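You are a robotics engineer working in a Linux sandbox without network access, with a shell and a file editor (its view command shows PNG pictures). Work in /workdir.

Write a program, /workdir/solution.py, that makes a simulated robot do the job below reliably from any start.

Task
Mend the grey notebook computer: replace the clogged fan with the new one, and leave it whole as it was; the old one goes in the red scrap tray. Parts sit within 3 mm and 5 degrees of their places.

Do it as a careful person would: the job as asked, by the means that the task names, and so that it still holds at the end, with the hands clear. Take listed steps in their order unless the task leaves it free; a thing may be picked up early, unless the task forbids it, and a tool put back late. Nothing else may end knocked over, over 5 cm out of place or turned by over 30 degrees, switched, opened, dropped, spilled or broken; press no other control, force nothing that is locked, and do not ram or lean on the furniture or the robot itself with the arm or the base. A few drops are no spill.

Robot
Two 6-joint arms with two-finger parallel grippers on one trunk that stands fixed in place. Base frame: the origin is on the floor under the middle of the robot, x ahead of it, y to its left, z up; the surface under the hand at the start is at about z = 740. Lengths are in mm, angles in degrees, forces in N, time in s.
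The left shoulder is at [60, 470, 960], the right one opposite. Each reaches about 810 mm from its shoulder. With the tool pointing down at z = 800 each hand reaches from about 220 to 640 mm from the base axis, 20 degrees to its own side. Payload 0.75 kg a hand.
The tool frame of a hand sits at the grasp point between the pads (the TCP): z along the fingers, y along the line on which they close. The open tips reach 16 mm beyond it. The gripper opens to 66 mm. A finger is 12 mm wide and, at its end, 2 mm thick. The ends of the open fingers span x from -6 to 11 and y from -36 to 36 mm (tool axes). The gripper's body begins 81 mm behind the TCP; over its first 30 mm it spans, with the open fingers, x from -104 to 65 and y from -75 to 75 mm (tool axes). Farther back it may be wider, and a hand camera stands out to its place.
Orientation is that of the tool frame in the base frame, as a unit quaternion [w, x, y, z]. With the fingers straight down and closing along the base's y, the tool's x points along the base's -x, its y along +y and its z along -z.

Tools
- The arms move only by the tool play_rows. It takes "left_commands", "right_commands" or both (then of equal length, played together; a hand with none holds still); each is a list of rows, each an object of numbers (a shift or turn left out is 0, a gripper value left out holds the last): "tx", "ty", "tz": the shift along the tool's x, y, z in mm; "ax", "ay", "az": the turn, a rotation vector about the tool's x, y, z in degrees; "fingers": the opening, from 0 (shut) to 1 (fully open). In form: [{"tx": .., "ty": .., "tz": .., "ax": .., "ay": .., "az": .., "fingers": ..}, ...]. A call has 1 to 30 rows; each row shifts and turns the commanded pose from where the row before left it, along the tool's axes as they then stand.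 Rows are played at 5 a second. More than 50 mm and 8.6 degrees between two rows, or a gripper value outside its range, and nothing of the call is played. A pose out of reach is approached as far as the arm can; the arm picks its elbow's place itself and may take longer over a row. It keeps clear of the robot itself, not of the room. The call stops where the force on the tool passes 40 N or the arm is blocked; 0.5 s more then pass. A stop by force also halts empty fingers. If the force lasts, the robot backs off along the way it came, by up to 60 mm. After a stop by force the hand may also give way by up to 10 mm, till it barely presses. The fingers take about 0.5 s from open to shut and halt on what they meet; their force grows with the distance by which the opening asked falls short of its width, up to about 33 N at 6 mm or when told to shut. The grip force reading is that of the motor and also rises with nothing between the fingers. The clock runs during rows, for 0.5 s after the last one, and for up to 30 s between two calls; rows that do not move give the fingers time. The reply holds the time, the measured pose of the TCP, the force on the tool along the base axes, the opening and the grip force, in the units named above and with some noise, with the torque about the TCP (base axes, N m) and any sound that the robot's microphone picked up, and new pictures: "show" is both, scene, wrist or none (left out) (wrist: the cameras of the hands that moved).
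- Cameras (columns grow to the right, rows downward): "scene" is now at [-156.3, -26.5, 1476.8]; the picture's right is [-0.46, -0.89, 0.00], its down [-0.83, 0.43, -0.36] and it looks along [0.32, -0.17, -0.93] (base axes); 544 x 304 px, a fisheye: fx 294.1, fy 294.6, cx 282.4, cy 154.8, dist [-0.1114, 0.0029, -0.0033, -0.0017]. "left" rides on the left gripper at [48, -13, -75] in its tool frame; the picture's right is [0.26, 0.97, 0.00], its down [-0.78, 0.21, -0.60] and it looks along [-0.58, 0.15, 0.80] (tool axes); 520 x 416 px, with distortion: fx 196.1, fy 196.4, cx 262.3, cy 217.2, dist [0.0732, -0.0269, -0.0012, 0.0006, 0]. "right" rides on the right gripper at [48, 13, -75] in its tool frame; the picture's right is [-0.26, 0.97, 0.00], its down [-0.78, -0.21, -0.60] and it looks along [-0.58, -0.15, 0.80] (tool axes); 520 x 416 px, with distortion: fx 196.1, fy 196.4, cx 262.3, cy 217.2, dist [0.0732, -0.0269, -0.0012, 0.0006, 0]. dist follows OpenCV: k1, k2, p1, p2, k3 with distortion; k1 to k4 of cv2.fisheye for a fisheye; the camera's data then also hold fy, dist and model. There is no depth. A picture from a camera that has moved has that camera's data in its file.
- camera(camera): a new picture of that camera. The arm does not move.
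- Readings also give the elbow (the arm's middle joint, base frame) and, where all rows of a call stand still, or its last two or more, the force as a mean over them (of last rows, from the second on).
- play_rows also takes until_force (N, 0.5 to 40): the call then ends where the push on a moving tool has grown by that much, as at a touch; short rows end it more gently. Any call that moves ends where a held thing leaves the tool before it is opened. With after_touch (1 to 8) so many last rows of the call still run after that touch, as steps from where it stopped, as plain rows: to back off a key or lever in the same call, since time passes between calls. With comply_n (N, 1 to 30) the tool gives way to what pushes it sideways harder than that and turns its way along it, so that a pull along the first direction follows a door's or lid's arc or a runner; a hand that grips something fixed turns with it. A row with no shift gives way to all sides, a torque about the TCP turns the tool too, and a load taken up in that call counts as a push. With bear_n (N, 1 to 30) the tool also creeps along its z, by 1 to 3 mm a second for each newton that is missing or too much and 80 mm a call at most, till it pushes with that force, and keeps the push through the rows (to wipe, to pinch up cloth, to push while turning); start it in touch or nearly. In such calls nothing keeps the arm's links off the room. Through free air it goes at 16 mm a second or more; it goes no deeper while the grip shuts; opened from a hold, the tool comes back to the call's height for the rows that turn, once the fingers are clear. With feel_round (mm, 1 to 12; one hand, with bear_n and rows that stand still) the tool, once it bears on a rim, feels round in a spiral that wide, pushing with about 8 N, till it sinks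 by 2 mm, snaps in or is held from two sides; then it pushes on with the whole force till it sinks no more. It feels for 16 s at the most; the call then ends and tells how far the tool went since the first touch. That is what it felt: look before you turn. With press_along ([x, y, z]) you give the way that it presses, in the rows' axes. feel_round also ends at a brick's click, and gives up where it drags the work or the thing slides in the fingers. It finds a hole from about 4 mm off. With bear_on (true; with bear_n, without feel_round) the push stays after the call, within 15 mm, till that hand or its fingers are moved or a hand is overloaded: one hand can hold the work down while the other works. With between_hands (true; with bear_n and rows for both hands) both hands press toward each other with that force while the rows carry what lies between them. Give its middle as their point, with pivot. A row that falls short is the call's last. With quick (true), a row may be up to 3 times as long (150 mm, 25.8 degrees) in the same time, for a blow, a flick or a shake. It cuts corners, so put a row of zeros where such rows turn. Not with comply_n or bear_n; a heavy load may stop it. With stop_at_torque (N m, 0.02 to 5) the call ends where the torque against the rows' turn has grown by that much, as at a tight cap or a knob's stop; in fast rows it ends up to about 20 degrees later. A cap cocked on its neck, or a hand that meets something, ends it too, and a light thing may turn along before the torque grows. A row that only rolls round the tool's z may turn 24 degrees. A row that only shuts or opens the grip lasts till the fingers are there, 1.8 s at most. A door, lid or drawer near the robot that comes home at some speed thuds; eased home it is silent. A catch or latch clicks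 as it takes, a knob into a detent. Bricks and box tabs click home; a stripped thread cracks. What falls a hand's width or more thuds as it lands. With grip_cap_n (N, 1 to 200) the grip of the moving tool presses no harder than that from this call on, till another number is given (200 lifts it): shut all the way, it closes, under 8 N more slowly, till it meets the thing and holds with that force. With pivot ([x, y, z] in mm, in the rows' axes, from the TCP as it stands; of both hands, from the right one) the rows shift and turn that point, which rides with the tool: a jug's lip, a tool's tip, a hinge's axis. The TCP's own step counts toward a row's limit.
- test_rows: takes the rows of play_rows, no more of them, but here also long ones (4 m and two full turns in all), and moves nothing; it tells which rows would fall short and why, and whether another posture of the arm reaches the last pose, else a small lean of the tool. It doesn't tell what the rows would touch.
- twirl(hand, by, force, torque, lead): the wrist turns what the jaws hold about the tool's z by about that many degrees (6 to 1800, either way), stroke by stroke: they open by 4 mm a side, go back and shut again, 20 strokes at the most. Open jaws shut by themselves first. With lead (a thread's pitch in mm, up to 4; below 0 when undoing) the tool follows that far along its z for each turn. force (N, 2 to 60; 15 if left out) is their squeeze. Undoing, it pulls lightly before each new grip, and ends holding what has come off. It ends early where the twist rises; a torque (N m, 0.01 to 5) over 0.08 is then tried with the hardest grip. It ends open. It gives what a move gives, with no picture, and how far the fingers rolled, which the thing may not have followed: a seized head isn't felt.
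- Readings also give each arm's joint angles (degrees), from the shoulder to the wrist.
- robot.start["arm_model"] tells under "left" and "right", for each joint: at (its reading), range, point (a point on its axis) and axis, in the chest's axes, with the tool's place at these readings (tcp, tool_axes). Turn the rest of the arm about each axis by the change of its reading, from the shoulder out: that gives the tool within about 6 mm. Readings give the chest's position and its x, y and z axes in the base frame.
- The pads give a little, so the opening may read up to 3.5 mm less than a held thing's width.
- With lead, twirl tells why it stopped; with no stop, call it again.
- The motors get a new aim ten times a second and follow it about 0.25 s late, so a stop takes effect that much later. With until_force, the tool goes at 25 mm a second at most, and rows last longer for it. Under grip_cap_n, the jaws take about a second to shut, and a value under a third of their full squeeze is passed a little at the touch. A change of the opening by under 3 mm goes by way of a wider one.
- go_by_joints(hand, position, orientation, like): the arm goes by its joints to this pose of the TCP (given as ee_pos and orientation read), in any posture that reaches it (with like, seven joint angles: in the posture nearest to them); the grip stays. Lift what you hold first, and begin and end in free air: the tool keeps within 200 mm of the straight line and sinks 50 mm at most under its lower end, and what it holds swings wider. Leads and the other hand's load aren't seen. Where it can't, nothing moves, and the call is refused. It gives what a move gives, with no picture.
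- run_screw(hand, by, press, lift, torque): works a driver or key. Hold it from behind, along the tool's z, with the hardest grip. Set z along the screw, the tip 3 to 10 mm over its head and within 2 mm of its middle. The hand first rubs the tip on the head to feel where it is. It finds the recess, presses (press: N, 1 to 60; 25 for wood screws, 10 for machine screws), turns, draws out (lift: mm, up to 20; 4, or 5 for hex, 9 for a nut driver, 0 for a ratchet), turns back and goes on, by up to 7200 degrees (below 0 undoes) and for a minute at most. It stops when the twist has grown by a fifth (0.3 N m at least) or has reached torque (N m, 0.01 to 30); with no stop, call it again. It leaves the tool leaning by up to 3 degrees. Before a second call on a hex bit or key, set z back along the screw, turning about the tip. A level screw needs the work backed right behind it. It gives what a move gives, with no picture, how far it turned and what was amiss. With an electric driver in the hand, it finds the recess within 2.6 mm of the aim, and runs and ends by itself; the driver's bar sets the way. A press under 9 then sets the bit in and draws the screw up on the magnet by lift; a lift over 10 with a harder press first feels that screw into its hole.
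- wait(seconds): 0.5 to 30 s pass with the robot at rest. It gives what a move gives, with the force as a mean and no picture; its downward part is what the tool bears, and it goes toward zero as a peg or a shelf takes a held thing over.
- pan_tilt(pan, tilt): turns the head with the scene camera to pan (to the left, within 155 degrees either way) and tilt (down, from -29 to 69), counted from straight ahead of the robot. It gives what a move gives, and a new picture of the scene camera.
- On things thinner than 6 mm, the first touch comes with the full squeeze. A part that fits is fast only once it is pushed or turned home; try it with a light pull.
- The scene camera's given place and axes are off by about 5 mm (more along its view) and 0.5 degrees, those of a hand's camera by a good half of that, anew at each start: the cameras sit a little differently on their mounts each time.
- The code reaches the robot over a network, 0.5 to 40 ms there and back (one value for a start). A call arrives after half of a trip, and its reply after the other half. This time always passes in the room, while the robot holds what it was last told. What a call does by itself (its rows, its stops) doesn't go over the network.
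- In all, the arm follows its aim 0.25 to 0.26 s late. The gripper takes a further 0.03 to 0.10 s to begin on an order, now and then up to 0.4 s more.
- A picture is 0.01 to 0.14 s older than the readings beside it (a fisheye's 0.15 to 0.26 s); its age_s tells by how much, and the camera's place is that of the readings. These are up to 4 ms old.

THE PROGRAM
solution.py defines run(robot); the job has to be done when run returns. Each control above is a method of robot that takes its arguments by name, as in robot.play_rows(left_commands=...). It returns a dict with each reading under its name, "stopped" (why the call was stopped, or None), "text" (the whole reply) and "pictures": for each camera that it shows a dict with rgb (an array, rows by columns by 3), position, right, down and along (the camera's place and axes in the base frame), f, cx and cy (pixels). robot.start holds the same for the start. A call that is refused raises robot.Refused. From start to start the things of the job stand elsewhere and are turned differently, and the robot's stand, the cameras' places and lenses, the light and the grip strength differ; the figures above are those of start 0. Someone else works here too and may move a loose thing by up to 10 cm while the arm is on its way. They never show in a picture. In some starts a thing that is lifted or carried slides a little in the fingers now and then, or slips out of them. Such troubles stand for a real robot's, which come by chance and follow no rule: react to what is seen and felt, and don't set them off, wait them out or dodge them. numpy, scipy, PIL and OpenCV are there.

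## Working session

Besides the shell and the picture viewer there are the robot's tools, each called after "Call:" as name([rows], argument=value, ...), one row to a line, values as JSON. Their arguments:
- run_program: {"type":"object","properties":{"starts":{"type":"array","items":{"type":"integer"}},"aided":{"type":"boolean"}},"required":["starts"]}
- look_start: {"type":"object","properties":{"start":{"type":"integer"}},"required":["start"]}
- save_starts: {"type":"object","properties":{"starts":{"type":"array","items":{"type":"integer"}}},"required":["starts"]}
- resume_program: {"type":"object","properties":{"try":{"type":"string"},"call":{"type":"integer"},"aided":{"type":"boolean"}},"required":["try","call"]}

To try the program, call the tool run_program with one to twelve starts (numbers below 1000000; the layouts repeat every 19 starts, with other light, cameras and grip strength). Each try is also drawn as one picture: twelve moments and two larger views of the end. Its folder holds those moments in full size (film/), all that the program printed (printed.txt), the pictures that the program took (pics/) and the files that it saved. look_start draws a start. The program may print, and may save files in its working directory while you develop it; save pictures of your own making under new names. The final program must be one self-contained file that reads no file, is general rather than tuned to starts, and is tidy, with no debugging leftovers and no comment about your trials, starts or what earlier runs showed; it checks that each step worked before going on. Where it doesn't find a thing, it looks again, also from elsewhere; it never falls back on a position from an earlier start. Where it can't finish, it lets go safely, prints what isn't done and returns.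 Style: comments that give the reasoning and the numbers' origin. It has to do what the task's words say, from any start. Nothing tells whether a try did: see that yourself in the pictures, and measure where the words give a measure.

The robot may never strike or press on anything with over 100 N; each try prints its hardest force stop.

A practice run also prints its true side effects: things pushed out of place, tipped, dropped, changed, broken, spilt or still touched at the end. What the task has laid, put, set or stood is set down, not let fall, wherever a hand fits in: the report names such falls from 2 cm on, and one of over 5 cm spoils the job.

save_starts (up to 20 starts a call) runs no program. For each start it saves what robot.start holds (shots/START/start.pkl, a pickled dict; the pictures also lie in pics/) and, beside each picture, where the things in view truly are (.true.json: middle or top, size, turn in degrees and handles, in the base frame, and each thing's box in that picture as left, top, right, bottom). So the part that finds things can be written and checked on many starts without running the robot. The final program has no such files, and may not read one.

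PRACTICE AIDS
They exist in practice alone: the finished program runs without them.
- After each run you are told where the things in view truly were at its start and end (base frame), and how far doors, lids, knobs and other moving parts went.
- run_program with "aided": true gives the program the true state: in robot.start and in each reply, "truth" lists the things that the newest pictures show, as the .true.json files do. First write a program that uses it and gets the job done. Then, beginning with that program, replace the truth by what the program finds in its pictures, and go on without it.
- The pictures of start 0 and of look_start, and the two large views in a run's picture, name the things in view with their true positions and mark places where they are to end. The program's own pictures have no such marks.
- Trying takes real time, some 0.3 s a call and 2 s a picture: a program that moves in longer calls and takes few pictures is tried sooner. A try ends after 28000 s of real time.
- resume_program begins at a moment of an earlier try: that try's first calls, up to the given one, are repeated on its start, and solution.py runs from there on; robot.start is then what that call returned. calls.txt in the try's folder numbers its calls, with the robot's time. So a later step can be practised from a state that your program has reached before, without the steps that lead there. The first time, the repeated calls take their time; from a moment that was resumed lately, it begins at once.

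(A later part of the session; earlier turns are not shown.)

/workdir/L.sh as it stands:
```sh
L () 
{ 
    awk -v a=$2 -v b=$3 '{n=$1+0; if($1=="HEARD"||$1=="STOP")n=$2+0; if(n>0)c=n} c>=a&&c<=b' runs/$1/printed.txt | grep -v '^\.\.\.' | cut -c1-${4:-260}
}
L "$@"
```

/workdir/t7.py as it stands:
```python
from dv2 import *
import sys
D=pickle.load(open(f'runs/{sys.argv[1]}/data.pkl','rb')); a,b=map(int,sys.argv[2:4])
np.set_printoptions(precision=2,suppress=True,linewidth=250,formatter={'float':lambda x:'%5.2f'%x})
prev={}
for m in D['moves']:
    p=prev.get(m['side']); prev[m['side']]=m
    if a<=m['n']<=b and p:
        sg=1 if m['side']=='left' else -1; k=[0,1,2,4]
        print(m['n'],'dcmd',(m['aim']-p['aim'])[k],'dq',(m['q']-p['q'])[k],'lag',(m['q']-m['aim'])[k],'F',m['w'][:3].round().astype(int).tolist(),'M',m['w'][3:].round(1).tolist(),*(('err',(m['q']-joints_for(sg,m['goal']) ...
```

```bash
cd /workdir; sed -i "s/'F %.0f'%m\['f'\]/'F',m['w'][:3].round().astype(int).tolist(),'M',m['w'][3:].round(1).tolist()/" t7.py; python t7.py 014_start8 203 212; echo; python t7.py 014_start8 343 352; echo; python t7.py 014_start9 238 244;  echo; python t7.py 014_start1 237 245
```

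```text
203 dcmd [-0.06 -2.88  1.26 -1.03] dq [ 0.06 -0.56  0.66 -0.86] lag [ 0.28  2.98 -0.19  0.30] F [6, -11, -1] M [0.1, 0.1, 0.0] err [ 0.12 -0.21 -0.05 -0.23] [0.5, -1.6, 2.3]
204 dcmd [-0.12  2.74  0.05  0.63] dq [-0.11  0.25  0.47  0.06] lag [ 0.29  0.48  0.23 -0.27] F [-1, 2, 1] M [-0.1, -0.0, 0.0] err [ 0.01  0.04  0.42 -0.17] [-0.8, 1.5, -2.5]
205 dcmd [-0.01  0.17 -0.49 -0.52] dq [-0.07 -0.10  0.28 -0.29] lag [ 0.23  0.21  1.00 -0.04] F [-2, 3, 2] M [0.1, 0.0, 0.0] err [-0.06 -0.27  0.63 -0.18] [-0.2, 2.0, -0.4]
206 dcmd [ 0.06  0.44 -0.58 -0.04] dq [-0.00  0.65 -0.74  0.17] lag [ 0.16  0.43  0.84  0.17] F [-6, 9, 2] M [-0.0, 0.0, 0.0] err [-0.06  0.22 -0.16  0.21] [0.2, 0.8, -1.3]
207 dcmd [ 0.06  0.03  0.80 -0.53] dq [-0.01  0.11  0.10 -0.46] lag [ 0.08  0.51  0.14  0.23] F [1, -2, 2] M [0.2, 0.1, -0.0] err [-0.08  0.09 -0.14  0.07] [0.5, 0.1, -0.2]
208 dcmd [-0.00  0.13  0.04 -0.17] dq [ 0.03 -0.01  0.28 -0.27] lag [ 0.12  0.37  0.38  0.14] F [-2, 2, 3] M [0.2, 0.1, 0.0]
209 dcmd [-0.00  0.13  0.03 -0.17] dq [ 0.01  0.09  0.06 -0.15] lag [ 0.12  0.33  0.41  0.15] F [3, -4, 10] M [0.3, 0.1, 0.0]
210 dcmd [-0.03 -1.36 -0.01  0.12] dq [-0.00  0.05 -0.30  0.25] lag [ 0.15  1.74  0.12  0.28] F [-6, 8, 0] M [-0.1, -0.1, 0.0]
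211 dcmd [ 0.00  0.00  0.00  0.00] dq [-0.08 -0.09  0.58 -0.76] lag [ 0.08  1.66  0.69 -0.48] F [3, -2, -1] M [0.1, 0.0, 0.0]
212 dcmd [ 0.00 -3.16 -0.70  2.25] dq [-0.01 -2.14 -0.16  2.07] lag [ 0.06  2.68  1.24 -0.66] F [0, 0, -3] M [-0.2, -0.1, -0.0] err [-0.01 -0.27  0.54 -0.49] [0.1, 0.3, -0.0]

343 dcmd [-0.03  0.20 -0.09  0.02] dq [-0.00  0.05 -0.06  0.01] lag [ 0.20  0.32  0.85 -0.57] F [-6, 7, 3] M [-0.1, -0.1, 0.0] err [ 0.03 -0.14  0.02 -0.01] [-0.1, -0.4, 1.3]
344 dcmd [-0.03  0.16 -0.02 -0.02] dq [ 0.00  0.02  0.01 -0.02] lag [ 0.23  0.18  0.87 -0.58] F [-2, 2, 2] M [0.1, 0.0, -0.1] err [ 0.03 -0.14  0.02 -0.01] [-0.1, -0.4, 1.3]
345 dcmd [-0.03  0.16 -0.02 -0.02] dq [-0.03  0.39 -0.52  0.35] lag [ 0.23  0.41  0.37 -0.22] F [-7, 7, 2] M [-0.2, -0.1, 0.0] err [ 0.00  0.23 -0.50  0.37] [0.2, -0.6, 0.2]
346 dcmd [ 0.00  0.13  0.05 -0.18] dq [ 0.03  0.14 -0.25  0.24] lag [ 0.25  0.42  0.07  0.21] F [-6, 7, 4] M [-0.1, -0.0, 0.0]
347 dcmd [-0.00  0.13  0.05 -0.18] dq [ 0.06  0.13 -0.15  0.02] lag [ 0.31  0.42 -0.13  0.41] F [-6, 6, 5] M [-0.1, 0.1, 0.0]
348 dcmd [-0.00  0.13  0.05 -0.18] dq [ 0.00  0.01  0.00 -0.01] lag [ 0.31  0.30 -0.18  0.57] F [-2, 2, 8] M [0.1, 0.2, 0.0]
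349 dcmd [ 0.00  0.38  0.19 -0.01] dq [-0.00  0.03 -0.07  0.03] lag [ 0.31 -0.04 -0.44  0.62] F [-6, 7, 8] M [-0.2, -0.1, 0.0]
350 dcmd [ 0.00  0.38  0.19 -0.01] dq [-0.01 -0.02  0.04 -0.02] lag [ 0.30 -0.44 -0.59  0.61] F [0, -1, 16] M [0.1, 0.2, -0.1]
351 dcmd [ 0.21 -2.10 -1.18  0.99] dq [ 0.01 -0.03  0.04  0.11] lag [ 0.11  1.62  0.63 -0.27] F [2, -1, -1] M [0.0, -0.0, 0.0]
352 dcmd [ 0.00  0.00  0.00  0.00] dq [ 0.04 -0.09  0.08 -0.09] lag [ 0.15  1.53  0.71 -0.36] F [-5, 5, 0] M [-0.1, -0.1, 0.0]

238 dcmd [ 0.00  0.19  0.02 -0.21] dq [-0.05  0.23  0.14 -0.37] lag [-0.10  0.48  0.36  0.46] F [-5, 4, 4] M [0.2, 0.1, -0.1]
239 dcmd [ 0.00  0.19  0.02 -0.21] dq [ 0.02  0.10 -0.03 -0.06] lag [-0.08  0.39  0.31  0.60] F [-5, 4, 6] M [0.2, 0.2, -0.1]
240 dcmd [ 0.00  0.19  0.02 -0.21] dq [ 0.00  0.01  0.00 -0.01] lag [-0.08  0.21  0.29  0.79] F [-5, 6, 8] M [0.3, 0.1, -0.1]
241 dcmd [ 0.00  0.30  0.15  0.02] dq [ 0.05  0.04 -0.04 -0.01] lag [-0.03 -0.04  0.10  0.76] F [-8, 9, 12] M [0.1, -0.0, -0.1]
242 dcmd [ 0.00  0.30  0.15  0.02] dq [-0.02  0.01  0.00 -0.01] lag [-0.05 -0.33 -0.05  0.73] F [-3, 5, 19] M [0.5, 0.2, -0.1]
243 dcmd [-0.02 -1.85 -0.30  0.56] dq [-0.03 -0.04  0.03  0.01] lag [-0.06  1.48  0.29  0.18] F [-4, 5, 2] M [-0.0, -0.1, -0.0]
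244 dcmd [ 0.00  0.00  0.00  0.00] dq [-0.03 -0.05  0.04 -0.33] lag [-0.09  1.42  0.32 -0.14] F [0, 0, 0] M [0.1, 0.1, 0.0]

237 dcmd [ 0.10  0.08  0.57 -0.43] dq [ 0.20  0.23  0.01 -0.17] lag [-0.07  0.62 -0.14  0.58] F [-4, 4, 2] M [0.1, 0.1, -0.0] err [ 0.11  0.15 -0.17  0.26] [-0.2, 0.3, -0.6]
238 dcmd [-0.00  0.16  0.02 -0.18] dq [ 0.01  0.02  0.12 -0.25] lag [-0.06  0.48 -0.04  0.51] F [-2, 3, 2] M [0.1, 0.1, -0.0]
239 dcmd [ 0.00  0.16  0.02 -0.18] dq [-0.01  0.12 -0.00 -0.12] lag [-0.07  0.45 -0.06  0.57] F [-2, 3, 4] M [0.1, 0.2, -0.1]
240 dcmd [ 0.00  0.16  0.02 -0.18] dq [ 0.01  0.05 -0.02 -0.02] lag [-0.06  0.34 -0.11  0.73] F [-2, 3, 4] M [0.1, 0.2, -0.0]
241 dcmd [ 0.00  0.16  0.02 -0.18] dq [ 0.04  0.10  0.03  0.01] lag [-0.02  0.28 -0.10  0.91] F [-6, 7, 10] M [0.1, 0.1, 0.0]
242 dcmd [-0.08 -1.48 -0.24  0.53] dq [-0.00  0.04 -0.09  0.17] lag [ 0.05  1.80  0.05  0.56] F [-1, 3, -2] M [0.2, 0.1, 0.0]
243 dcmd [ 0.00  0.00  0.00  0.00] dq [ 0.02  0.04 -0.11 -0.16] lag [ 0.07  1.84 -0.06  0.39] F [-1, 1, 0] M [0.1, 0.0, 0.0]
244 dcmd [ 0.00 -3.27 -0.96  2.90] dq [-0.13 -1.98 -0.90  2.75] lag [-0.06  3.13  0.01  0.24] F [-1, 0, -3] M [-0.1, -0.1, 0.0] err [-0.13  0.23 -0.41  0.06] [1.6, -0.8, -0.1]
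```

```bash
cd /workdir; ./L.sh 014_start4 108 215 200 | grep -v "fingers\|relax\|press\|lower"
```

```text
 110   183s  look#15 left [267.5 -60.6 782.2] share 0.94 n 69 sure [ 0.49  0.29 -0.63 -1.67  0.72  2.46]
 110   183s   see clogged fan True share 0.97 n 109 [est-true [ 0.1 -0.1  0.4] yaw -0.1 tilt 0.8/0 true(nb) [ -74. -236.  -33.]]
 114   190s TAKE right clogged fan at [265.  -61.3 739.9   0.1   0.8   0.2] grip yaw 0 lean 0
 117   196s  look#16 right [270.6 -58.5 819.1] share 0.96 n 53 sure [-0.54  0.06 -0.26  0.78  1.24  0.38]
 117   196s   see clogged fan True share 1.00 n 109 [est-true [-1.6  2.  -1.2] yaw -0.6 tilt 0.7/0 true(nb) [ -73. -238.  -32.]]
 119   197s  look#17 right [269.1 -60.5 778.8] share 0.95 n 20 UNSURE [-0.54  0.06 -0.26  0.78  1.24  0.38]
 119   197s   see clogged fan False share 0.08 n 98 [est-true [-47.6  80.   -0.2] yaw 11.4 tilt 0.7/0 true(nb) [ -27. -316.  -33.]]
Again: the clogged fan is not where it was
 121   199s  look#18 right [264.3 -63.6 826.6] share 0.98 n 52 sure [-0.57  0.11 -0.25  0.72  1.22  0.33]
 121   199s   see clogged fan False share 0.27 n 82 [est-true [-47.7  80.   -0.2] yaw 11.4 tilt 0.0/0 true(nb) [ -27. -316.  -33.]]
 123   201s  look#19 right [264.3 -63.5 912. ] share 1.00 n 132 sure [-0.64 -0.18 -0.18  0.76  1.54  0.33]
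 123   201s   see clogged fan True share 0.99 n 109 [est-true [58.5 60.6 -0.3] yaw 43.6 tilt 0.6/0 true(nb) [ -27. -316.  -33.]]
 125   201s TAKE right clogged fan at [ 370.6  -80.1  739.2    0.8    0.2 -148.1] grip yaw 90 lean 0
 128   207s  look#20 right [374.  -82.3 819.2] share 0.00 n 5 UNSURE [-0.64 -0.18 -0.18  0.76  1.54  0.33]
 128   207s   see clogged fan True share 0.99 n 109 [est-true [57.  60.3  1.7] yaw 43.6 tilt 0.8/0 true(nb) [ -27. -316.  -33.]]
 130   209s  look#21 right [370.2 -84.5 780.1] share 0.00 n 0 UNSURE [-0.64 -0.18 -0.18  0.76  1.54  0.33]
 130   209s   see clogged fan True share 0.98 n 109 [est-true [57.1 60.1  2.2] yaw 43.6 tilt 0.9/0 true(nb) [ -27. -316.  -33.]]
 141   228s  look#22 right [ 415.6 -239.4  804.2] share 0.85 n 271 sure [-0.24  0.49 -0.88  0.34  1.64  0.79]
 141   228s   held True clogged fan share 0.96 n 92 [-0.3  0.  -0.8  0.1  0.6 -0. ] [est-true [ 103.  -102.6   47.7] yaw 12.0 tilt 0.8/0 true(nb) [ -27. -316.  -33.]]
 141   228s   see scrap tray True share 0.95 n 44 [est-true [ 0.  -0.4 -0.8] yaw -0.1 tilt 1.5/0 true(nb) [  70. -425.  -24.]]
 156   245s  look#23 right [ 409.  -244.9  782.3] share 0.91 n 234 sure [-0.19  0.82 -1.02  0.78  1.49  0.67]
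 156   245s   see clogged fan True share 0.94 n 109 [est-true [  96.9 -107.     3.2] yaw 11.5 tilt 1.0/0 true(nb) [ -27. -316.  -33.]]
 162   252s TAKE right new fan at [ 370.1  -76.5  739.8    0.4    0.7 -148.1] grip yaw 0 lean 0
 166   268s  look#24 right [368.  -78.6 820.4] share 1.00 n 71 sure [-0.15  0.84 -1.16  0.54  1.6   0.28]
 166   268s   see new fan False share 0.33 n 124 [est-true [-40.  172.2  -3.7] yaw 31.6 tilt 0.6/0 true(nb) [  71. -424.  -29.]]
Again: the new fan is not where it was
 171   282s  look#25 right [371.4 -75.7 831.4] share 1.00 n 26 UNSURE [-0.15  0.84 -1.16  0.54  1.6   0.28]
 171   282s   see new fan True share 0.58 n 132 [est-true [-97.5 111.9  -1. ] yaw -15.2 tilt 5.4/0 true(nb) [  71. -424.  -29.]]
 177   287s TAKE right new fan at [ 313.2 -136.7  742.5    4.2   -3.4  -14.8] grip yaw 0 lean 0
 180   297s  look#26 right [ 317.  -137.4  821.6] share 0.00 n 0 UNSURE [-0.15  0.84 -1.16  0.54  1.6   0.28]
 180   297s   see new fan False share 0.49 n 132 [est-true [-97.5 111.9  -1. ] yaw -15.2 tilt 5.4/0 true(nb) [  71. -424.  -29.]]
Again: the new fan is not where it was
 181   297s  look#27 right [ 317.  -137.4  821.6] share 0.00 n 0 UNSURE [-0.15  0.84 -1.16  0.54  1.6   0.28]
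 181   297s   see new fan False share 0.53 n 132 [est-true [-97.1 112.3  -1. ] yaw -15.2 tilt 0.0/0 true(nb) [  71. -424.  -29.]]
 183   300s  look#28 right [ 311.8 -138.5  908. ] share 1.00 n 39 UNSURE [-0.15  0.84 -1.16  0.54  1.6   0.28]
 183   300s   see new fan True share 0.56 n 132 [est-true [-100.1  111.1   -1.6] yaw -10.7 tilt 0.7/0 true(nb) [  71. -424.  -29.]]
 188   304s TAKE right new fan at [ 310.1 -137.9  741.9   -0.3    0.7  -10.4] grip yaw 0 lean 0
 191   313s  look#29 right [ 315.7 -137.   821. ] share 0.00 n 0 UNSURE [-0.15  0.84 -1.16  0.54  1.6   0.28]
 191   313s   see new fan False share 0.52 n 132 [est-true [-100.1  111.1   -1.6] yaw -10.7 tilt 0.7/0 true(nb) [  71. -424.  -29.]]
Again: the new fan is not where it was
 193   315s  look#30 right [ 310.  -138.9  829.8] share 0.00 n 0 UNSURE [-0.15  0.84 -1.16  0.54  1.6   0.28]
 193   315s   see new fan False share 0.47 n 132 [est-true [-100.2  111.1   -1.6] yaw -10.7 tilt 0.0/0 true(nb) [  71. -424.  -29.]]
 195   317s  look#31 right [ 308.5 -139.5  908.5] share 1.00 n 36 UNSURE [-0.15  0.84 -1.16  0.54  1.6   0.28]
 195   317s   see new fan True share 0.59 n 132 [est-true [-99.9 111.5  -1.2] yaw -12.7 tilt 1.3/0 true(nb) [  71. -424.  -29.]]
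 200   321s TAKE right new fan at [ 310.4 -137.4  742.3    1.3    0.1  -12.5] grip yaw 0 lean 0
 203   331s  look#32 right [ 314.8 -135.8  822.7] share 0.00 n 0 UNSURE [-0.15  0.84 -1.16  0.54  1.6   0.28]
 203   331s   see new fan False share 0.51 n 132 [est-true [-99.9 111.5  -1.2] yaw -12.7 tilt 1.3/0 true(nb) [  71. -424.  -29.]]
Again: the new fan is not where it was
 204   331s  look#33 right [ 314.8 -135.8  822.7] share 0.00 n 0 UNSURE [-0.15  0.84 -1.16  0.54  1.6   0.28]
 204   331s   see new fan False share 0.54 n 132 [est-true [-99.9 111.6  -1.2] yaw -12.7 tilt 0.0/0 true(nb) [  71. -424.  -29.]]
 206   334s  look#34 right [ 308.8 -141.1  906.8] share 1.00 n 33 UNSURE [-0.15  0.84 -1.16  0.54  1.6   0.28]
 206   334s   see new fan True share 0.99 n 77 [est-true [ 1.3  3.  -1.6] yaw 0.0 tilt 0.6/0 true(nb) [  71. -424.  -29.]]
 211   338s TAKE right new fan at [ 412.1 -245.6  741.9   -0.5   -0.2    0.3] grip yaw 90 lean 0
 214   349s  look#35 right [ 414.3 -240.6  822.9] share 0.85 n 367 sure [-0.23  0.87 -1.49  0.47  1.97  0.51]
 214   349s   see new fan True share 0.99 n 132 [est-true [0.9 0.7 0.7] yaw -0.2 tilt 0.7/0 true(nb) [  71. -424.  -29.]]
```

```bash
cd /workdir; ./L.sh 014_start12 178 245 420 | grep -v "fingers\|relax"; python t7.py 014_start12 188 240 | cut -c1-200
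```

```text
 178   273s  look#24 left [336.9   0.4 851. ] share 0.94 n 267 sure [-1.67 -0.26  0.1   3.37  0.87 -0.95]
 178   273s   see new fan True share 0.96 n 132 [est-true [0.  0.1 1.7] yaw -0.2 tilt 0.3/0 true(nb) [ -60. -125.    5.]]
 180   274s  look#25 left [336.5  -3.6 819.1] share 0.92 n 206 sure [-1.61 -0.22  0.02  3.24  0.94 -0.89]
 180   274s   see new fan True share 0.95 n 132 [est-true [0.1 0.2 1.6] yaw -0.3 tilt 0.8/0 true(nb) [ -60. -125.    5.]]
 185   279s   lower left False end [-0.3 -0.3 -0.2] rot [-0.2 -0.   0. ] | (-0.4 -0.5 12.0 2) (-0.6 -0.1 9.5 3) (-0.2 0.2 4.9 2) (0.3 -0.2 1.8 2) (-0.3 -0.3 -0.2 2)
 187   283s SEAT new fan
 189   285s  look#26 left [438.8  47.  815.9] share 0.97 n 127 sure [-1.53  0.13 -0.52  3.2   1.12 -0.75]
 189   285s   held True new fan share 0.89 n 119 [-0.9 -0.   0.1  0.3  0.8  0.1] [est-true [ 0.4  0.8 -0. ] yaw -0.3 tilt 0.9/0 true(nb) [ 44. -78.  25.]]
 191   287s  look#27 left [438.3  46.7 799.3] share 0.93 n 105 sure [-1.58  0.29 -0.87  3.33  1.39 -0.9 ]
 191   287s   held True new fan share 0.58 n 118 [ 0.4  0.  -2.6  0.2 -6.4 -0.1] [est-true [-0.6  0.6  3. ] yaw 0.1 tilt 6.7/1 true(nb) [ 44. -78.   8.]]
 206   301s    press [439.2  48.8 772.8] [-1.5  3.  10.7]
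 206   301s   lower left True end [ 0.2 -0.2  4.5] rot [ 0.1 -0.  -0.1] | (-0.1 -0.3 18.1 1) (0.1 -0.1 17.4 1) (-0.5 0.5 13.1 1) (-0.4 0.4 13.1 1) (-0.4 0.3 12.9 2) (-0.2 0.3 11.8 2) (-0.1 0.0 9.5 1) (-0.1 0.1 7.5 2) (-0.0 0.1 6.3 1) (0.1 0.0 6.2 3) (0.2 -0.1 6.1 4) (0.4 -0.2 6.0 9) (0.2 -0.2 4.5 11)
 211   306s  look#28 left [438.7  49.  794.4] share 0.92 n 108 sure [-1.54  0.43 -1.09  3.26  1.5  -0.69]
 211   306s   held True new fan share 0.68 n 115 [-0.   0.2 -1.4  1.1 -5.7  0.5] [est-true [-0.7  0.3  4. ] yaw -0.7 tilt 5.7/3 true(nb) [ 43. -75.   4.]]
 224   319s    press [440.3  48.9 773.8] [-8.9 10.7  8.5]
 225   320s    press [440.4  49.  773.7] [-3.1  5.3 11.7]
 225   320s   lower left True end [0.2 0.3 7.4] rot [0.  0.4 0.2] | (0.4 -0.4 20.8 -1) (0.7 -0.5 21.5 -2) (-0.6 0.4 18.3 0) (-0.3 0.3 17.4 2) (-0.1 0.2 17.0 -1) (-0.1 0.2 16.4 -1) (-0.2 0.8 12.6 3) (-0.1 0.7 10.5 2) (-0.0 0.7 10.2 4) (0.1 0.6 9.9 5) (-0.0 0.5 9.0 7) (0.1 0.3 7.5 8) (0.2 0.3 7.4 12)
 230   324s  look#29 left [439.7  47.1 795.1] share 0.93 n 123 sure [-1.49  0.55 -1.35  3.12  1.58 -0.56]
 230   324s   held True new fan share 0.58 n 115 [-0.6  0.1 -1.6  0.6 -5.3 -0.6] [est-true [-0.3  0.6  5.9] yaw 0.5 tilt 5.8/6 true(nb) [ 43. -77.   5.]]
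Again: the left arm fell short
 235   330s    press [409.6  82.1 791.3] [0.2 0.  8.7]
 235   330s   lower left True end [-1.2  1.1  0. ] rot [ 0.1  0.2 -0.5] | (28.7 -33.6 3.8 1) (-1.2 1.1 0.1 7) (-1.2 1.1 0.0 9)
 240   336s  look#30 left [401.8  84.9 842.5] share 0.99 n 238 sure [-1.6   0.25 -0.64  3.21  1.36 -0.65]
 240   336s   see new fan True share 0.73 n 132 [est-true [0.3 0.2 0.3] yaw 0.8 tilt 8.3/9 true(nb) [ 10. -41.   1.]]
 242   336s TAKE left new fan at [400.7  83.6 773.8   4.    7.3  -0.3] grip yaw 0 lean 0
 244   339s  look#31 left [405.8  83.8 849.2] share 1.00 n 254 sure [-1.6   0.29 -0.69  3.19  1.29 -0.62]
 244   339s   see new fan True share 0.73 n 132 [est-true [0.1 0.4 0.5] yaw 1.2 tilt 9.6/9 true(nb) [ 10. -41.   1.]]
188 dcmd [-11.81  8.01 -10.53  4.34] dq [-11.75  5.50 -10.51  4.09] lag [ 0.03  0.47  0.75 -0.34] F [-8, 10, 0] M [-0.1, -0.1, 0.0] err [-0.03 -0.04  0.03 -0.25] [0.3, -0.9, 0.3]
190 dcmd [ 0.57  0.71  2.83 -3.40] dq [ 0.50  0.84  1.66 -2.85] lag [-0.04  0.61 -0.42  0.22] F [3, -2, 2] M [0.1, 0.1, 0.0] err [ 0.19  0.13 -0.61  0.15] [0.8, -2.2, 1.8]
192 dcmd [-2.12  5.42 -9.27  8.50] dq [-2.00  5.55 -8.48  8.05] lag [ 0.08  0.73  0.37 -0.23] F [-9, 10, 1] M [-0.1, -0.1, 0.0] err [-0.14  0.16  0.23 -0.05] [-0.7, 1.2, -2.7]
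193 dcmd [ 0.40  0.06 -0.14 -0.66] dq [ 0.08  0.20 -0.23 -0.19] lag [-0.24  0.88  0.28  0.24] F [-8, 10, 1] M [0.1, 0.1, -0.0] err [-0.06  0.14 -0.09  0.07] [0.6, 0.9, -1.0]
194 dcmd [ 0.06 -0.06  0.68 -0.18] dq [ 0.08 -0.04  0.11 -0.24] lag [-0.22  0.90 -0.29  0.18] F [1, -2, 1] M [0.1, 0.1, -0.0] err [ 0.02  0.02 -0.01 -0.06] [-0.1, -0.3, -0.2]
195 dcmd [-0.02  0.28  0.06 -0.13] dq [ 0.00 -0.04  0.21 -0.25] lag [-0.20  0.58 -0.14  0.06] F [3, -3, 1] M [0.1, 0.1, 0.0] err [ 0.02 -0.16  0.15 -0.12] [0.1, -0.1, 0.8]
196 dcmd [-0.02  0.22 -0.54  0.04] dq [ 0.02  0.57 -0.27  0.11] lag [-0.16  0.93  0.13  0.14] F [-6, 8, 1] M [-0.0, -0.1, 0.0] err [ 0.04  0.35 -0.14  0.07] [-0.5, 0.5, -2.8]
197 dcmd [ 0.00  0.13  0.03 -0.16] dq [-0.00  0.05 -0.09  0.05] lag [-0.16  0.85  0.00  0.35] F [-5, 8, 1] M [0.0, -0.0, 0.0]
198 dcmd [-0.00  0.13  0.03 -0.16] dq [ 0.01  0.04 -0.05  0.00] lag [-0.15  0.76 -0.08  0.51] F [-6, 7, 2] M [0.1, 0.0, -0.0]
199 dcmd [ 0.00  0.13  0.03 -0.16] dq [-0.01  0.14 -0.07 -0.08] lag [-0.17  0.77 -0.18  0.60] F [-4, 6, 2] M [0.2, 0.0, -0.0]
200 dcmd [ 0.00  0.13  0.03 -0.16] dq [ 0.01  0.30 -0.15 -0.15] lag [-0.15  0.94 -0.36  0.61] F [-4, 6, 1] M [0.2, 0.1, -0.0]
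201 dcmd [ 0.00  0.13  0.03 -0.16] dq [-0.01  0.16  0.08 -0.24] lag [-0.16  0.96 -0.31  0.54] F [-4, 6, 2] M [0.1, 0.1, -0.0]
202 dcmd [ 0.00  0.14  0.02 -0.16] dq [ 0.00  0.11  0.02 -0.13] lag [-0.16  0.94 -0.31  0.57] F [-4, 6, 1] M [0.1, 0.1, -0.0]
203 dcmd [ 0.00  0.14  0.02 -0.16] dq [-0.00  0.06 -0.09  0.04] lag [-0.16  0.85 -0.43  0.76] F [-5, 7, 3] M [0.1, 0.0, -0.1]
204 dcmd [ 0.00  0.14  0.02 -0.16] dq [-0.00  0.06 -0.09  0.04] lag [-0.16  0.77 -0.54  0.96] F [-5, 8, 4] M [0.1, 0.1, -0.0]
205 dcmd [ 0.00  0.14  0.02 -0.16] dq [-0.03 -0.02  0.06 -0.12] lag [-0.20  0.62 -0.50  1.00] F [-1, 3, 9] M [0.1, 0.0, -0.1]
206 dcmd [ 0.00  0.38  0.19 -0.08] dq [ 0.02 -0.09  0.48 -0.55] lag [-0.18  0.14 -0.21  0.53] F [-2, 3, 11] M [-0.0, 0.0, -0.0]
207 dcmd [-0.07 -2.08 -0.06  0.60] dq [ 0.01  0.02 -0.10  0.16] lag [-0.10  2.24 -0.25  0.10] F [-5, 6, -1] M [-0.1, -0.0, 0.0]
208 dcmd [-0.04 -3.27 -0.56  2.42] dq [ 0.01 -2.78  0.25  1.56] lag [-0.05  2.73  0.56 -0.76] F [9, -10, -3] M [-0.0, -0.1, -0.0] err [ 0.05 -0.78  0.43 -0.50] [1.4, -1.3, 5.5]
209 dcmd [-0.05  3.36 -0.43  0.50] dq [-0.08  1.46 -0.74  1.05] lag [-0.08  0.83  0.25 -0.21] F [-9, 12, 1] M [-0.1, -0.1, -0.0] err [-0.03  0.68 -0.31  0.55] [-2.1, 1.4, -5.0]
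210 dcmd [ 0.03 -3.26  0.87 -0.95] dq [ 0.03 -0.71  0.31 -0.40] lag [-0.09  3.37 -0.31  0.34] F [4, -5, -3] M [0.0, 0.1, -0.0] err [-0.01 -0.03  0.00  0.15] [-0.3, 0.3, 0.4]
212 dcmd [-1.35 10.80 -15.16 11.49] dq [-1.10  7.60 -13.23 10.24] lag [ 0.16  0.18  1.61 -0.91] F [-10, 12, 0] M [-0.1, -0.2, 0.0] err [ 0.14 -0.58  1.36 -0.85] [-1.1, 0.2, -1.2]
213 dcmd [-0.14  0.66 -1.30  0.71] dq [-0.22  1.63 -3.21  1.89] lag [ 0.07  1.15 -0.29  0.28] F [-11, 10, -1] M [-0.1, -0.2, 0.0] err [-0.09  0.97 -1.90  1.19] [0.4, -0.4, 0.0]
214 dcmd [ 0.35 -3.52  2.53 -1.76] dq [ 0.13 -1.47  2.71 -1.96] lag [-0.15  3.20 -0.12  0.08] F [11, -13, -2] M [0.1, 0.1, -0.0] err [ 0.04 -0.61  0.74 -0.60] [0.7, -0.5, 2.2]
215 dcmd [-0.04  3.22 -1.33  1.08] dq [ 0.02  0.29  0.09  0.11] lag [-0.09  0.27  1.30 -0.89] F [-8, 10, 0] M [-0.1, -0.1, 0.0] err [ 0.06 -0.27  0.86 -0.57] [-0.6, 0.4, -1.7]
216 dcmd [-0.06  0.51 -0.72  0.20] dq [-0.02  0.97 -1.74  1.10] lag [-0.04  0.73  0.28  0.01] F [-11, 12, 2] M [-0.1, -0.1, -0.0] err [ 0.04  0.46 -1.02  0.90] [-0.3, 0.3, 0.6]
217 dcmd [-0.04 -3.05  1.61 -1.40] dq [-0.04 -0.20  0.48 -0.43] lag [-0.04  3.59 -0.85  0.97] F [10, -10, -1] M [0.2, 0.2, -0.1] err [ 0.00  0.20 -0.57  0.56] [-0.1, 0.2, 1.0]
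218 dcmd [-0.00 -0.16  0.59 -0.62] dq [-0.01 -0.66  1.39 -1.05] lag [-0.05  3.09 -0.06  0.53] F [9, -8, -1] M [0.2, 0.2, -0.2] err [-0.01 -0.50  0.79 -0.43] [-0.1, 0.2, 1.0]
219 dcmd [ 0.01  3.20 -1.33  0.78] dq [-0.08  0.79 -0.79  0.39] lag [-0.13  0.69  0.48  0.15] F [-12, 15, 3] M [0.0, -0.0, -0.2] err [-0.08  0.25 -0.02  0.01] [-0.2, 0.8, -2.4]
220 dcmd [-0.00  0.12  0.04 -0.16] dq [-0.03  0.43 -0.44  0.10] lag [-0.15  0.99 -0.00  0.41] F [-12, 15, 2] M [0.0, -0.0, -0.2]
221 dcmd [ 0.00  0.13  0.04 -0.16] dq [-0.01  0.07 -0.07  0.01] lag [-0.16  0.93 -0.11  0.58] F [1, 1, 4] M [0.2, 0.2, -0.2]
222 dcmd [-0.00  0.13  0.04 -0.16] dq [ 0.01  0.15 -0.25  0.10] lag [-0.15  0.96 -0.40  0.84] F [-1, 2, 5] M [0.2, 0.2, -0.3]
223 dcmd [-0.00  0.13  0.03 -0.16] dq [ 0.01  0.04  0.10 -0.14] lag [-0.15  0.87 -0.33  0.86] F [-2, 6, 7] M [0.1, 0.1, -0.3]
224 dcmd [ 0.00  0.38  0.18 -0.18] dq [-0.02  0.08  0.11 -0.28] lag [-0.17  0.57 -0.40  0.76] F [-9, 11, 8] M [-0.1, -0.1, -0.1]
225 dcmd [ 0.00  0.38  0.18 -0.18] dq [-0.01  0.05 -0.08  0.03] lag [-0.17  0.23 -0.66  0.97] F [-3, 5, 12] M [-0.0, 0.1, -0.2]
226 dcmd [-0.12 -1.78 -0.86  0.62] dq [ 0.02  0.57 -1.78  1.63] lag [-0.04  2.58 -1.58  1.98] F [-17, 19, -1] M [-0.1, -0.1, -0.1]
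227 dcmd [ 0.26 -3.20  0.41  1.28] dq [ 0.10 -0.39 -0.62  1.08] lag [-0.20  5.39 -2.62  1.78] F [-2, 4, -4] M [-0.1, -0.1, -0.1] err [-0.01  2.05 -2.54  1.23] [-0.1, 0.4, -7.8]
228 dcmd [ 0.01 -2.05  2.54 -1.23] dq [ 0.05 -3.28  3.33 -2.24] lag [-0.16  4.16 -1.82  0.77] F [12, -12, -3] M [0.1, 0.0, 0.0] err [ 0.04 -1.23  0.79 -1.01] [2.4, -3.0, 8.0]
229 dcmd [-0.04  3.89 -1.35  1.41] dq [-0.01 -0.07  1.24 -0.35] lag [-0.13  0.20  0.77 -0.99] F [-2, 1, 1] M [-0.1, -0.2, 0.0] err [ 0.03 -1.30  2.03 -1.36] [-0.7, -1.2, 2.8]
234 dcmd [-1.17 -8.22 19.59 -4.28] dq [-1.07 -8.45 18.73 -3.47] lag [-0.03 -0.04 -0.09 -0.18] F [-1, -2, 7] M [-0.2, -0.2, 0.0] err [ 0.03 -0.29  0.22  0.41] [-1.2, 1.1, 2.1]
235 dcmd [ 0.00  0.35  0.16 -0.29] dq [ 0.00  0.01  0.00 -0.01] lag [-0.03 -0.38 -0.25  0.10] F [0, 0, 9] M [0.0, -0.0, -0.0]
236 dcmd [ 0.04 -1.62 -0.44  0.48] dq [ 0.08  0.03 -0.58  0.95] lag [ 0.01  1.27 -0.39  0.57] F [1, -1, 1] M [0.1, 0.1, -0.1]
237 dcmd [ 0.00  0.00  0.00  0.00] dq [ 0.00 -0.06  0.15 -0.27] lag [ 0.01  1.21 -0.24  0.30] F [0, 0, 1] M [0.0, 0.1, 0.1]
238 dcmd [-0.00 -3.88  0.40  2.88] dq [ 0.00 -2.28  0.66  2.17] lag [ 0.01  2.81  0.01 -0.41] F [9, -9, -3] M [-0.1, -0.1, -0.0] err [ 0.00  0.31  0.10  0.17] [-1.6, 1.0, -3.0]
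239 dcmd [ 4.05 -15.66 22.36 -22.94] dq [ 3.94 -15.60 21.99 -22.14] lag [-0.10  2.86 -0.36  0.39] F [8, -8, -1] M [0.1, 0.1, 0.0] err [ 0.10  0.17 -0.37  0.40] [-0.3, -0.6, 0.2]
```

```bash
cd /workdir; ./L.sh 014_start15 205 330 330 | grep -v "fingers\|relax\|look#\|press"; echo; ./L.sh 014_start18 205 329 300 | grep -v "fingers\|relax\|look#\|press" | head -40
```

```text
 205   331s   held True new fan share 0.91 n 120 [ 0.6  0.  -0.1  0.2  0.8  0.2] [est-true [ 0.8 -0.1 -0.3] yaw 0.0 tilt 1.6/1 true(nb) [ 41. -71.  25.]]
 207   334s   held True new fan share 0.76 n 119 [-0.3 -0.1 -0.6  0.1 -3.4 -0.1] [est-true [0.5 0.2 1. ] yaw 0.5 tilt 3.2/1 true(nb) [ 43. -75.   7.]]
 227   354s   lower left True end [ 0.8 -0.4  0.7] rot [-0.1 -0.2 -0.5] | (0.1 -0.0 21.2 0) (0.5 -0.5 21.4 -2) (0.3 -0.6 18.9 -3) (0.1 0.6 18.2 1) (0.6 -0.3 17.5 2) (0.3 0.1 15.5 2) (0.3 0.1 15.3 2) (0.1 -0.1 14.2 1) (0.5 -0.1 13.0 2) (0.3 0.1 11.6 2) (0.5 -0.2 10.4 1) (0.3 0.0 8.9 2) (0.5 -0.1 7.3 2) (0.5 0.0 5.4 1) (0.3 -0.1 4
 231   358s   see new fan True share 0.64 n 132 [est-true [-1.   0.3  5.8] yaw 1.6 tilt 4.1/0 true(nb) [ 43. -75. -20.]]
Again: the new fan does not sit fast in its place
 233   360s   see new fan True share 0.67 n 123 [est-true [-1.2  0.6  6.9] yaw 1.0 tilt 5.9/0 true(nb) [ 43. -75. -20.]]
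 235   360s TAKE left new fan at [484.1  52.1 759.5   2.5  -5.3   0.7] grip yaw 0 lean 10
 239   364s   see new fan True share 0.79 n 132 [est-true [ 0.4 -0.1  1.3] yaw 0.7 tilt 0.1/0 true(nb) [ 43. -75. -20.]]
 241   366s   see new fan True share 0.67 n 132 [est-true [ 0.6 -0.4  0.9] yaw 89.6 tilt 1.7/0 true(nb) [ 43. -75. -20.]]
Again: the new fan has moved
 244   370s   see new fan True share 0.63 n 126 [est-true [-0.8  0.   3.6] yaw 83.2 tilt 0.7/0 true(nb) [ 43. -75. -20.]]
Again: no hand can take the new fan where it lies
 264   380s   see new fan True share 0.70 n 112 [est-true [-1.1  0.5  6.9] yaw 0.9 tilt 6.8/0 true(nb) [ 43. -75. -20.]]
 266   380s TAKE left new fan at [484.3  52.  759.4   1.8  -6.5   0.6] grip yaw 0 lean 10
 270   385s   see new fan True share 0.78 n 132 [est-true [ 0.4 -0.1  1.5] yaw 0.6 tilt 0.2/0 true(nb) [ 43. -75. -20.]]
 272   387s   see new fan True share 0.73 n 125 [est-true [ 0.5 -0.3  1.1] yaw 1.6 tilt 1.3/0 true(nb) [ 43. -75. -20.]]
Again: the new fan has moved
 275   390s   see new fan True share 0.65 n 129 [est-true [-0.9  0.6  6.4] yaw 0.8 tilt 5.6/0 true(nb) [ 43. -75. -20.]]
 277   390s TAKE left new fan at [484.3  52.2 758.9   2.9  -4.8   0.5] grip yaw 0 lean 10
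 280   393s   see new fan True share 0.80 n 132 [est-true [ 0.3 -0.2  1.4] yaw 0.6 tilt 0.4/0 true(nb) [ 43. -75. -20.]]
 282   395s   see new fan True share 0.78 n 132 [est-true [ 0.3 -0.3  1.3] yaw 0.6 tilt 0.5/0 true(nb) [ 43. -75. -20.]]
 286   399s   lower left False end [1.5 0.6 0.5] rot [ 0.1 -0.2  0.2] | (-0.5 -0.3 11.5 3) (-1.8 1.5 3.5 2) (0.6 0.2 2.1 2) (1.5 0.6 0.5 2)
 288   403s SEAT new fan
 291   405s   held True new fan share 0.92 n 119 [1.6 0.  0.  0.3 1.4 0.3] [est-true [1.  0.2 0.5] yaw -0.4 tilt 1.5/0 true(nb) [ 40. -75.  24.]]
 293   407s   held True new fan share 0.87 n 119 [-0.2  0.  -0.1  0.1 -1.1  0.1] [est-true [1.3 0.3 0.4] yaw 0.2 tilt 1.0/1 true(nb) [ 43. -77.   8.]]
 312   426s   lower left True end [ 1.6 -0.1  0.2] rot [-0.2 -0.1 -0.1] | (0.2 0.0 21.1 1) (-0.5 0.2 18.4 1) (0.6 0.3 17.7 -3) (0.4 1.0 14.7 2) (0.4 1.1 14.0 2) (0.6 0.9 11.6 1) (0.6 1.0 10.7 1) (0.7 1.0 10.4 2) (0.8 0.7 8.4 2) (0.7 1.1 7.3 2) (0.5 0.9 5.3 2) (0.5 1.0 3.7 1) (0.7 0.9 2.4 2) (0.5 1.0 0.9 1) (1.0 0.4 0.8 2) (1.0 0
 316   430s   see new fan True share 0.61 n 132 [est-true [-0.3  0.9  4.9] yaw 0.5 tilt 4.6/0 true(nb) [ 43. -76. -20.]]
Again: the new fan does not sit fast in its place
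 319   433s   see new fan True share 0.72 n 121 [est-true [-0.6  1.3  6.7] yaw 0.2 tilt 6.2/0 true(nb) [ 43. -76. -20.]]
 321   433s TAKE left new fan at [484.8  51.8 759.2   1.7  -5.9   0.8] grip yaw 0 lean 10
 324   436s   see new fan True share 0.80 n 132 [est-true [0.8 0.7 1.2] yaw 0.1 tilt 0.3/0 true(nb) [ 43. -76. -20.]]
 326   438s   see new fan True share 0.80 n 132 [est-true [0.7 0.5 1.3] yaw 0.2 tilt 0.3/0 true(nb) [ 43. -76. -20.]]

 206   305s   see new fan True share 0.94 n 132 [est-true [-1.2 -1.3  0.3] yaw 0.0 tilt 0.8/0 true(nb) [-174. -193.  -33.]]
 211   310s   lower left False end [-0.8  1.4 -0.5] rot [ 0.3  0.1 -0.1] | (0.6 0.2 12.5 2) (-0.5 1.1 8.8 2) (-0.6 0.3 5.3 3) (0.3 -0.7 1.7 3) (-0.8 1.4 -0.5 2)
 213   314s SEAT new fan
 216   318s   held True new fan share 0.86 n 118 [-0.6  0.  -0.3  0.8  0.6 -0.1] [est-true [0.  0.4 0.9] yaw 0.0 tilt 1.2/1 true(nb) [ 44. -73.  24.]]
 218   320s   held True new fan share 0.59 n 116 [ 0.3 -0.  -2.3  0.2 -6.5  0.1] [est-true [-0.1  0.4  3. ] yaw -0.1 tilt 6.5/1 true(nb) [ 44. -76.   7.]]
 233   335s   lower left True end [ 0.8 -0.1  4.4] rot [-0.2 -0.3 -0. ] | (-0.4 0.5 19.5 -3) (0.2 0.6 17.0 1) (0.3 0.6 16.8 0) (0.3 0.6 15.1 1) (0.3 0.6 14.7 2) (0.1 0.7 13.4 2) (0.2 0.6 10.9 2) (0.2 0.6 10.6 2) (0.2 0.6 8.5 2) (0.2 0.4 7.1 2) (0.4 0.3 5.8 2) (0.6 0.1 5.3 5) (0.7 -0.2 5.2 7) (0.8 -0
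 236   337s   held True new fan share 0.64 n 115 [-0.  -0.  -1.6  0.8 -6.   0.2] [est-true [-0.7  0.1  4.8] yaw -0.3 tilt 6.3/4 true(nb) [ 43. -75.   2.]]
Again: the left arm fell short
 247   349s   lower left True end [  0.3   0.2 -11.7] rot [ 0.  -0.2  0.3] | (31.8 -8.8 5.8 -4) (-0.0 0.1 -1.1 3) (0.4 -0.3 -1.8 4) (-0.0 0.1 -3.2 4) (-0.0 0.2 -3.5 4) (0.1 -0.0 -5.3 6) (0.5 0.1 -9.7 6) (0.4 0.1 -10.0 7) (0.3 0.2 -11.7 14)
 254   358s   see new fan True share 0.77 n 132 [est-true [0.3 0.1 1.8] yaw 1.1 tilt 1.2/0 true(nb) [ 18. -72. -20.]]
 256   358s TAKE left new fan at [459.5 101.4 754.3   0.2  -1.1  -4.7] grip yaw 0 lean 0
 258   362s   see new fan True share 0.75 n 132 [est-true [ 0.5 -0.   1.5] yaw 1.2 tilt 1.0/0 true(nb) [ 18. -72. -20.]]
 260   364s   see new fan True share 0.81 n 132 [est-true [ 0.4 -0.   1.1] yaw 1.0 tilt 0.7/0 true(nb) [ 18. -72. -20.]]
 265   369s   lower left True end [-0.  -2.6 15. ] rot [-0.2 -0.5 -0.1] | (-0.0 -2.6 15.0 9)
 267   370s   see new fan True share 0.75 n 132 [est-true [ 0.3 -0.1  2. ] yaw 1.2 tilt 1.3/0 true(nb) [ 18. -72. -20.]]
 269   370s TAKE left new fan at [459.6 101.3 754.5   0.6  -1.2  -4.7] grip yaw 0 lean 0
 270   370s   see new fan True share 0.75 n 132 [est-true [ 0.3 -0.   2.1] yaw 1.4 tilt 1.6/0 true(nb) [ 18. -72. -20.]]
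 272   373s   see new fan True share 0.84 n 132 [est-true [ 0.4 -0.   1.1] yaw 1.0 tilt 0.8/0 true(nb) [ 18. -72. -20.]]
 277   379s   lower left True end [0.3 0.  3.7] rot [-0.1  0.1 -0.1] | (0.9 -0.2 10.3 2) (0.2 0.4 4.7 2) (0.3 0.1 4.0 5) (0.3 0.0 3.7 11)
 279   380s   see new fan True share 0.78 n 132 [est-true [ 0.4 -0.1  1.3] yaw 1.1 tilt 0.7/0 true(nb) [ 18. -72. -20.]]
 281   380s TAKE left new fan at [459.7 101.2 753.8  -0.1  -0.7  -4.8] grip yaw 0 lean 0
 282   380s   see new fan True share 0.74 n 132 [est-true [ 0.5 -0.1  1.4] yaw 1.0 tilt 0.6/0 true(nb) [ 18. -72. -20.]]
 284   383s   see new fan True share 0.84 n 132 [est-true [ 0.5 -0.   1.1] yaw 0.9 tilt 0.9/0 true(nb) [ 18. -72. -20.]]
 287   386s   lower left True end [1.4 0.2 5. ] rot [-0.1 -0.3 -0.2] | (-0.5 0.9 10.8 2) (-0.2 -0.1 6.5 2) (1.4 0.2 5.0 11)
 289   388s   see new fan True share 0.74 n 132 [est-true [0.4 0.9 1.6] yaw 1.1 tilt 0.7/0 true(nb) [ 18. -73. -20.]]
 291   388s TAKE left new fan at [459.6 101.2 754.1   0.2  -0.6  -4.7] grip yaw 0 lean 0
 293   390s   see new fan True share 0.77 n 132 [est-true [0.3 0.9 2. ] yaw 1.2 tilt 1.3/0 true(nb) [ 18. -73. -20.]]
 295   391s   see new fan True share 0.84 n 132 [est-true [0.4 0.9 1.1] yaw 0.9 tilt 0.7/0 true(nb) [ 18. -73. -20.]]
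 299   396s   lower left True end [1.5 0.1 5.4] rot [-0.4 -0.2  0. ] | (0.4 -0.3 9.8 2) (1.7 -0.3 8.0 3) (1.5 0.1 5.4 12)
 301   397s   see new fan True share 0.80 n 132 [est-true [0.4 0.9 1.9] yaw 1.1 tilt 1.2/0 true(nb) [ 18. -73. -20.]]
 303   397s TAKE left new fan at [459.6 101.2 754.4   0.4  -1.1  -4.7] grip yaw 0 lean 0
 304   397s   see new fan True share 0.78 n 132 [est-true [0.3 0.9 2.1] yaw 1.3 tilt 1.6/0 true(nb) [ 18. -73. -20.]]
 306   400s   see new fan True share 0.85 n 132 [est-true [0.3 1.  1.2] yaw 0.9 tilt 1.1/0 true(nb) [ 18. -73. -20.]]
 314   408s   lower left True end [3.5 3.8 6. ] rot [ 0.3 -0.1  0.2] | (-0.9 -1.2 11.3 -3) (6.3 5.5 7.0 2) (3.5 4.5 6.0 2) (3.5 3.8 6.0 8)
 316   410s   see new fan True share 0.80 n 132 [est-true [0.4 0.9 1.4] yaw 1.1 tilt 0.9/0 true(nb) [ 18. -73. -20.]]
 318   410s TAKE left new fan at [459.7 101.3 753.9   0.4  -0.8  -4.7] grip yaw 0 lean 0
 320   412s   see new fan True share 0.76 n 132 [est-true [0.3 0.9 1.8] yaw 1.2 tilt 1.4/0 true(nb) [ 18. -73. -20.]]
 322   414s   see new fan True share 0.85 n 132 [est-true [0.4 1.  1.1] yaw 1.0 tilt 0.9/0 true(nb) [ 18. -73. -20.]]
 327   419s   lower left False end [-0.5 -0.  -0.6] rot [0.2 0.2 0.1] | (1.2 0.6 13.6 2) (0.3 -0.1 10.0 2) (-0.6 -0.3 7.4 2) (-1.3 -0.0 2.4 2) (-0.5 -0.0 -0.6 2)
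Again: the grip on the new fan failed
```

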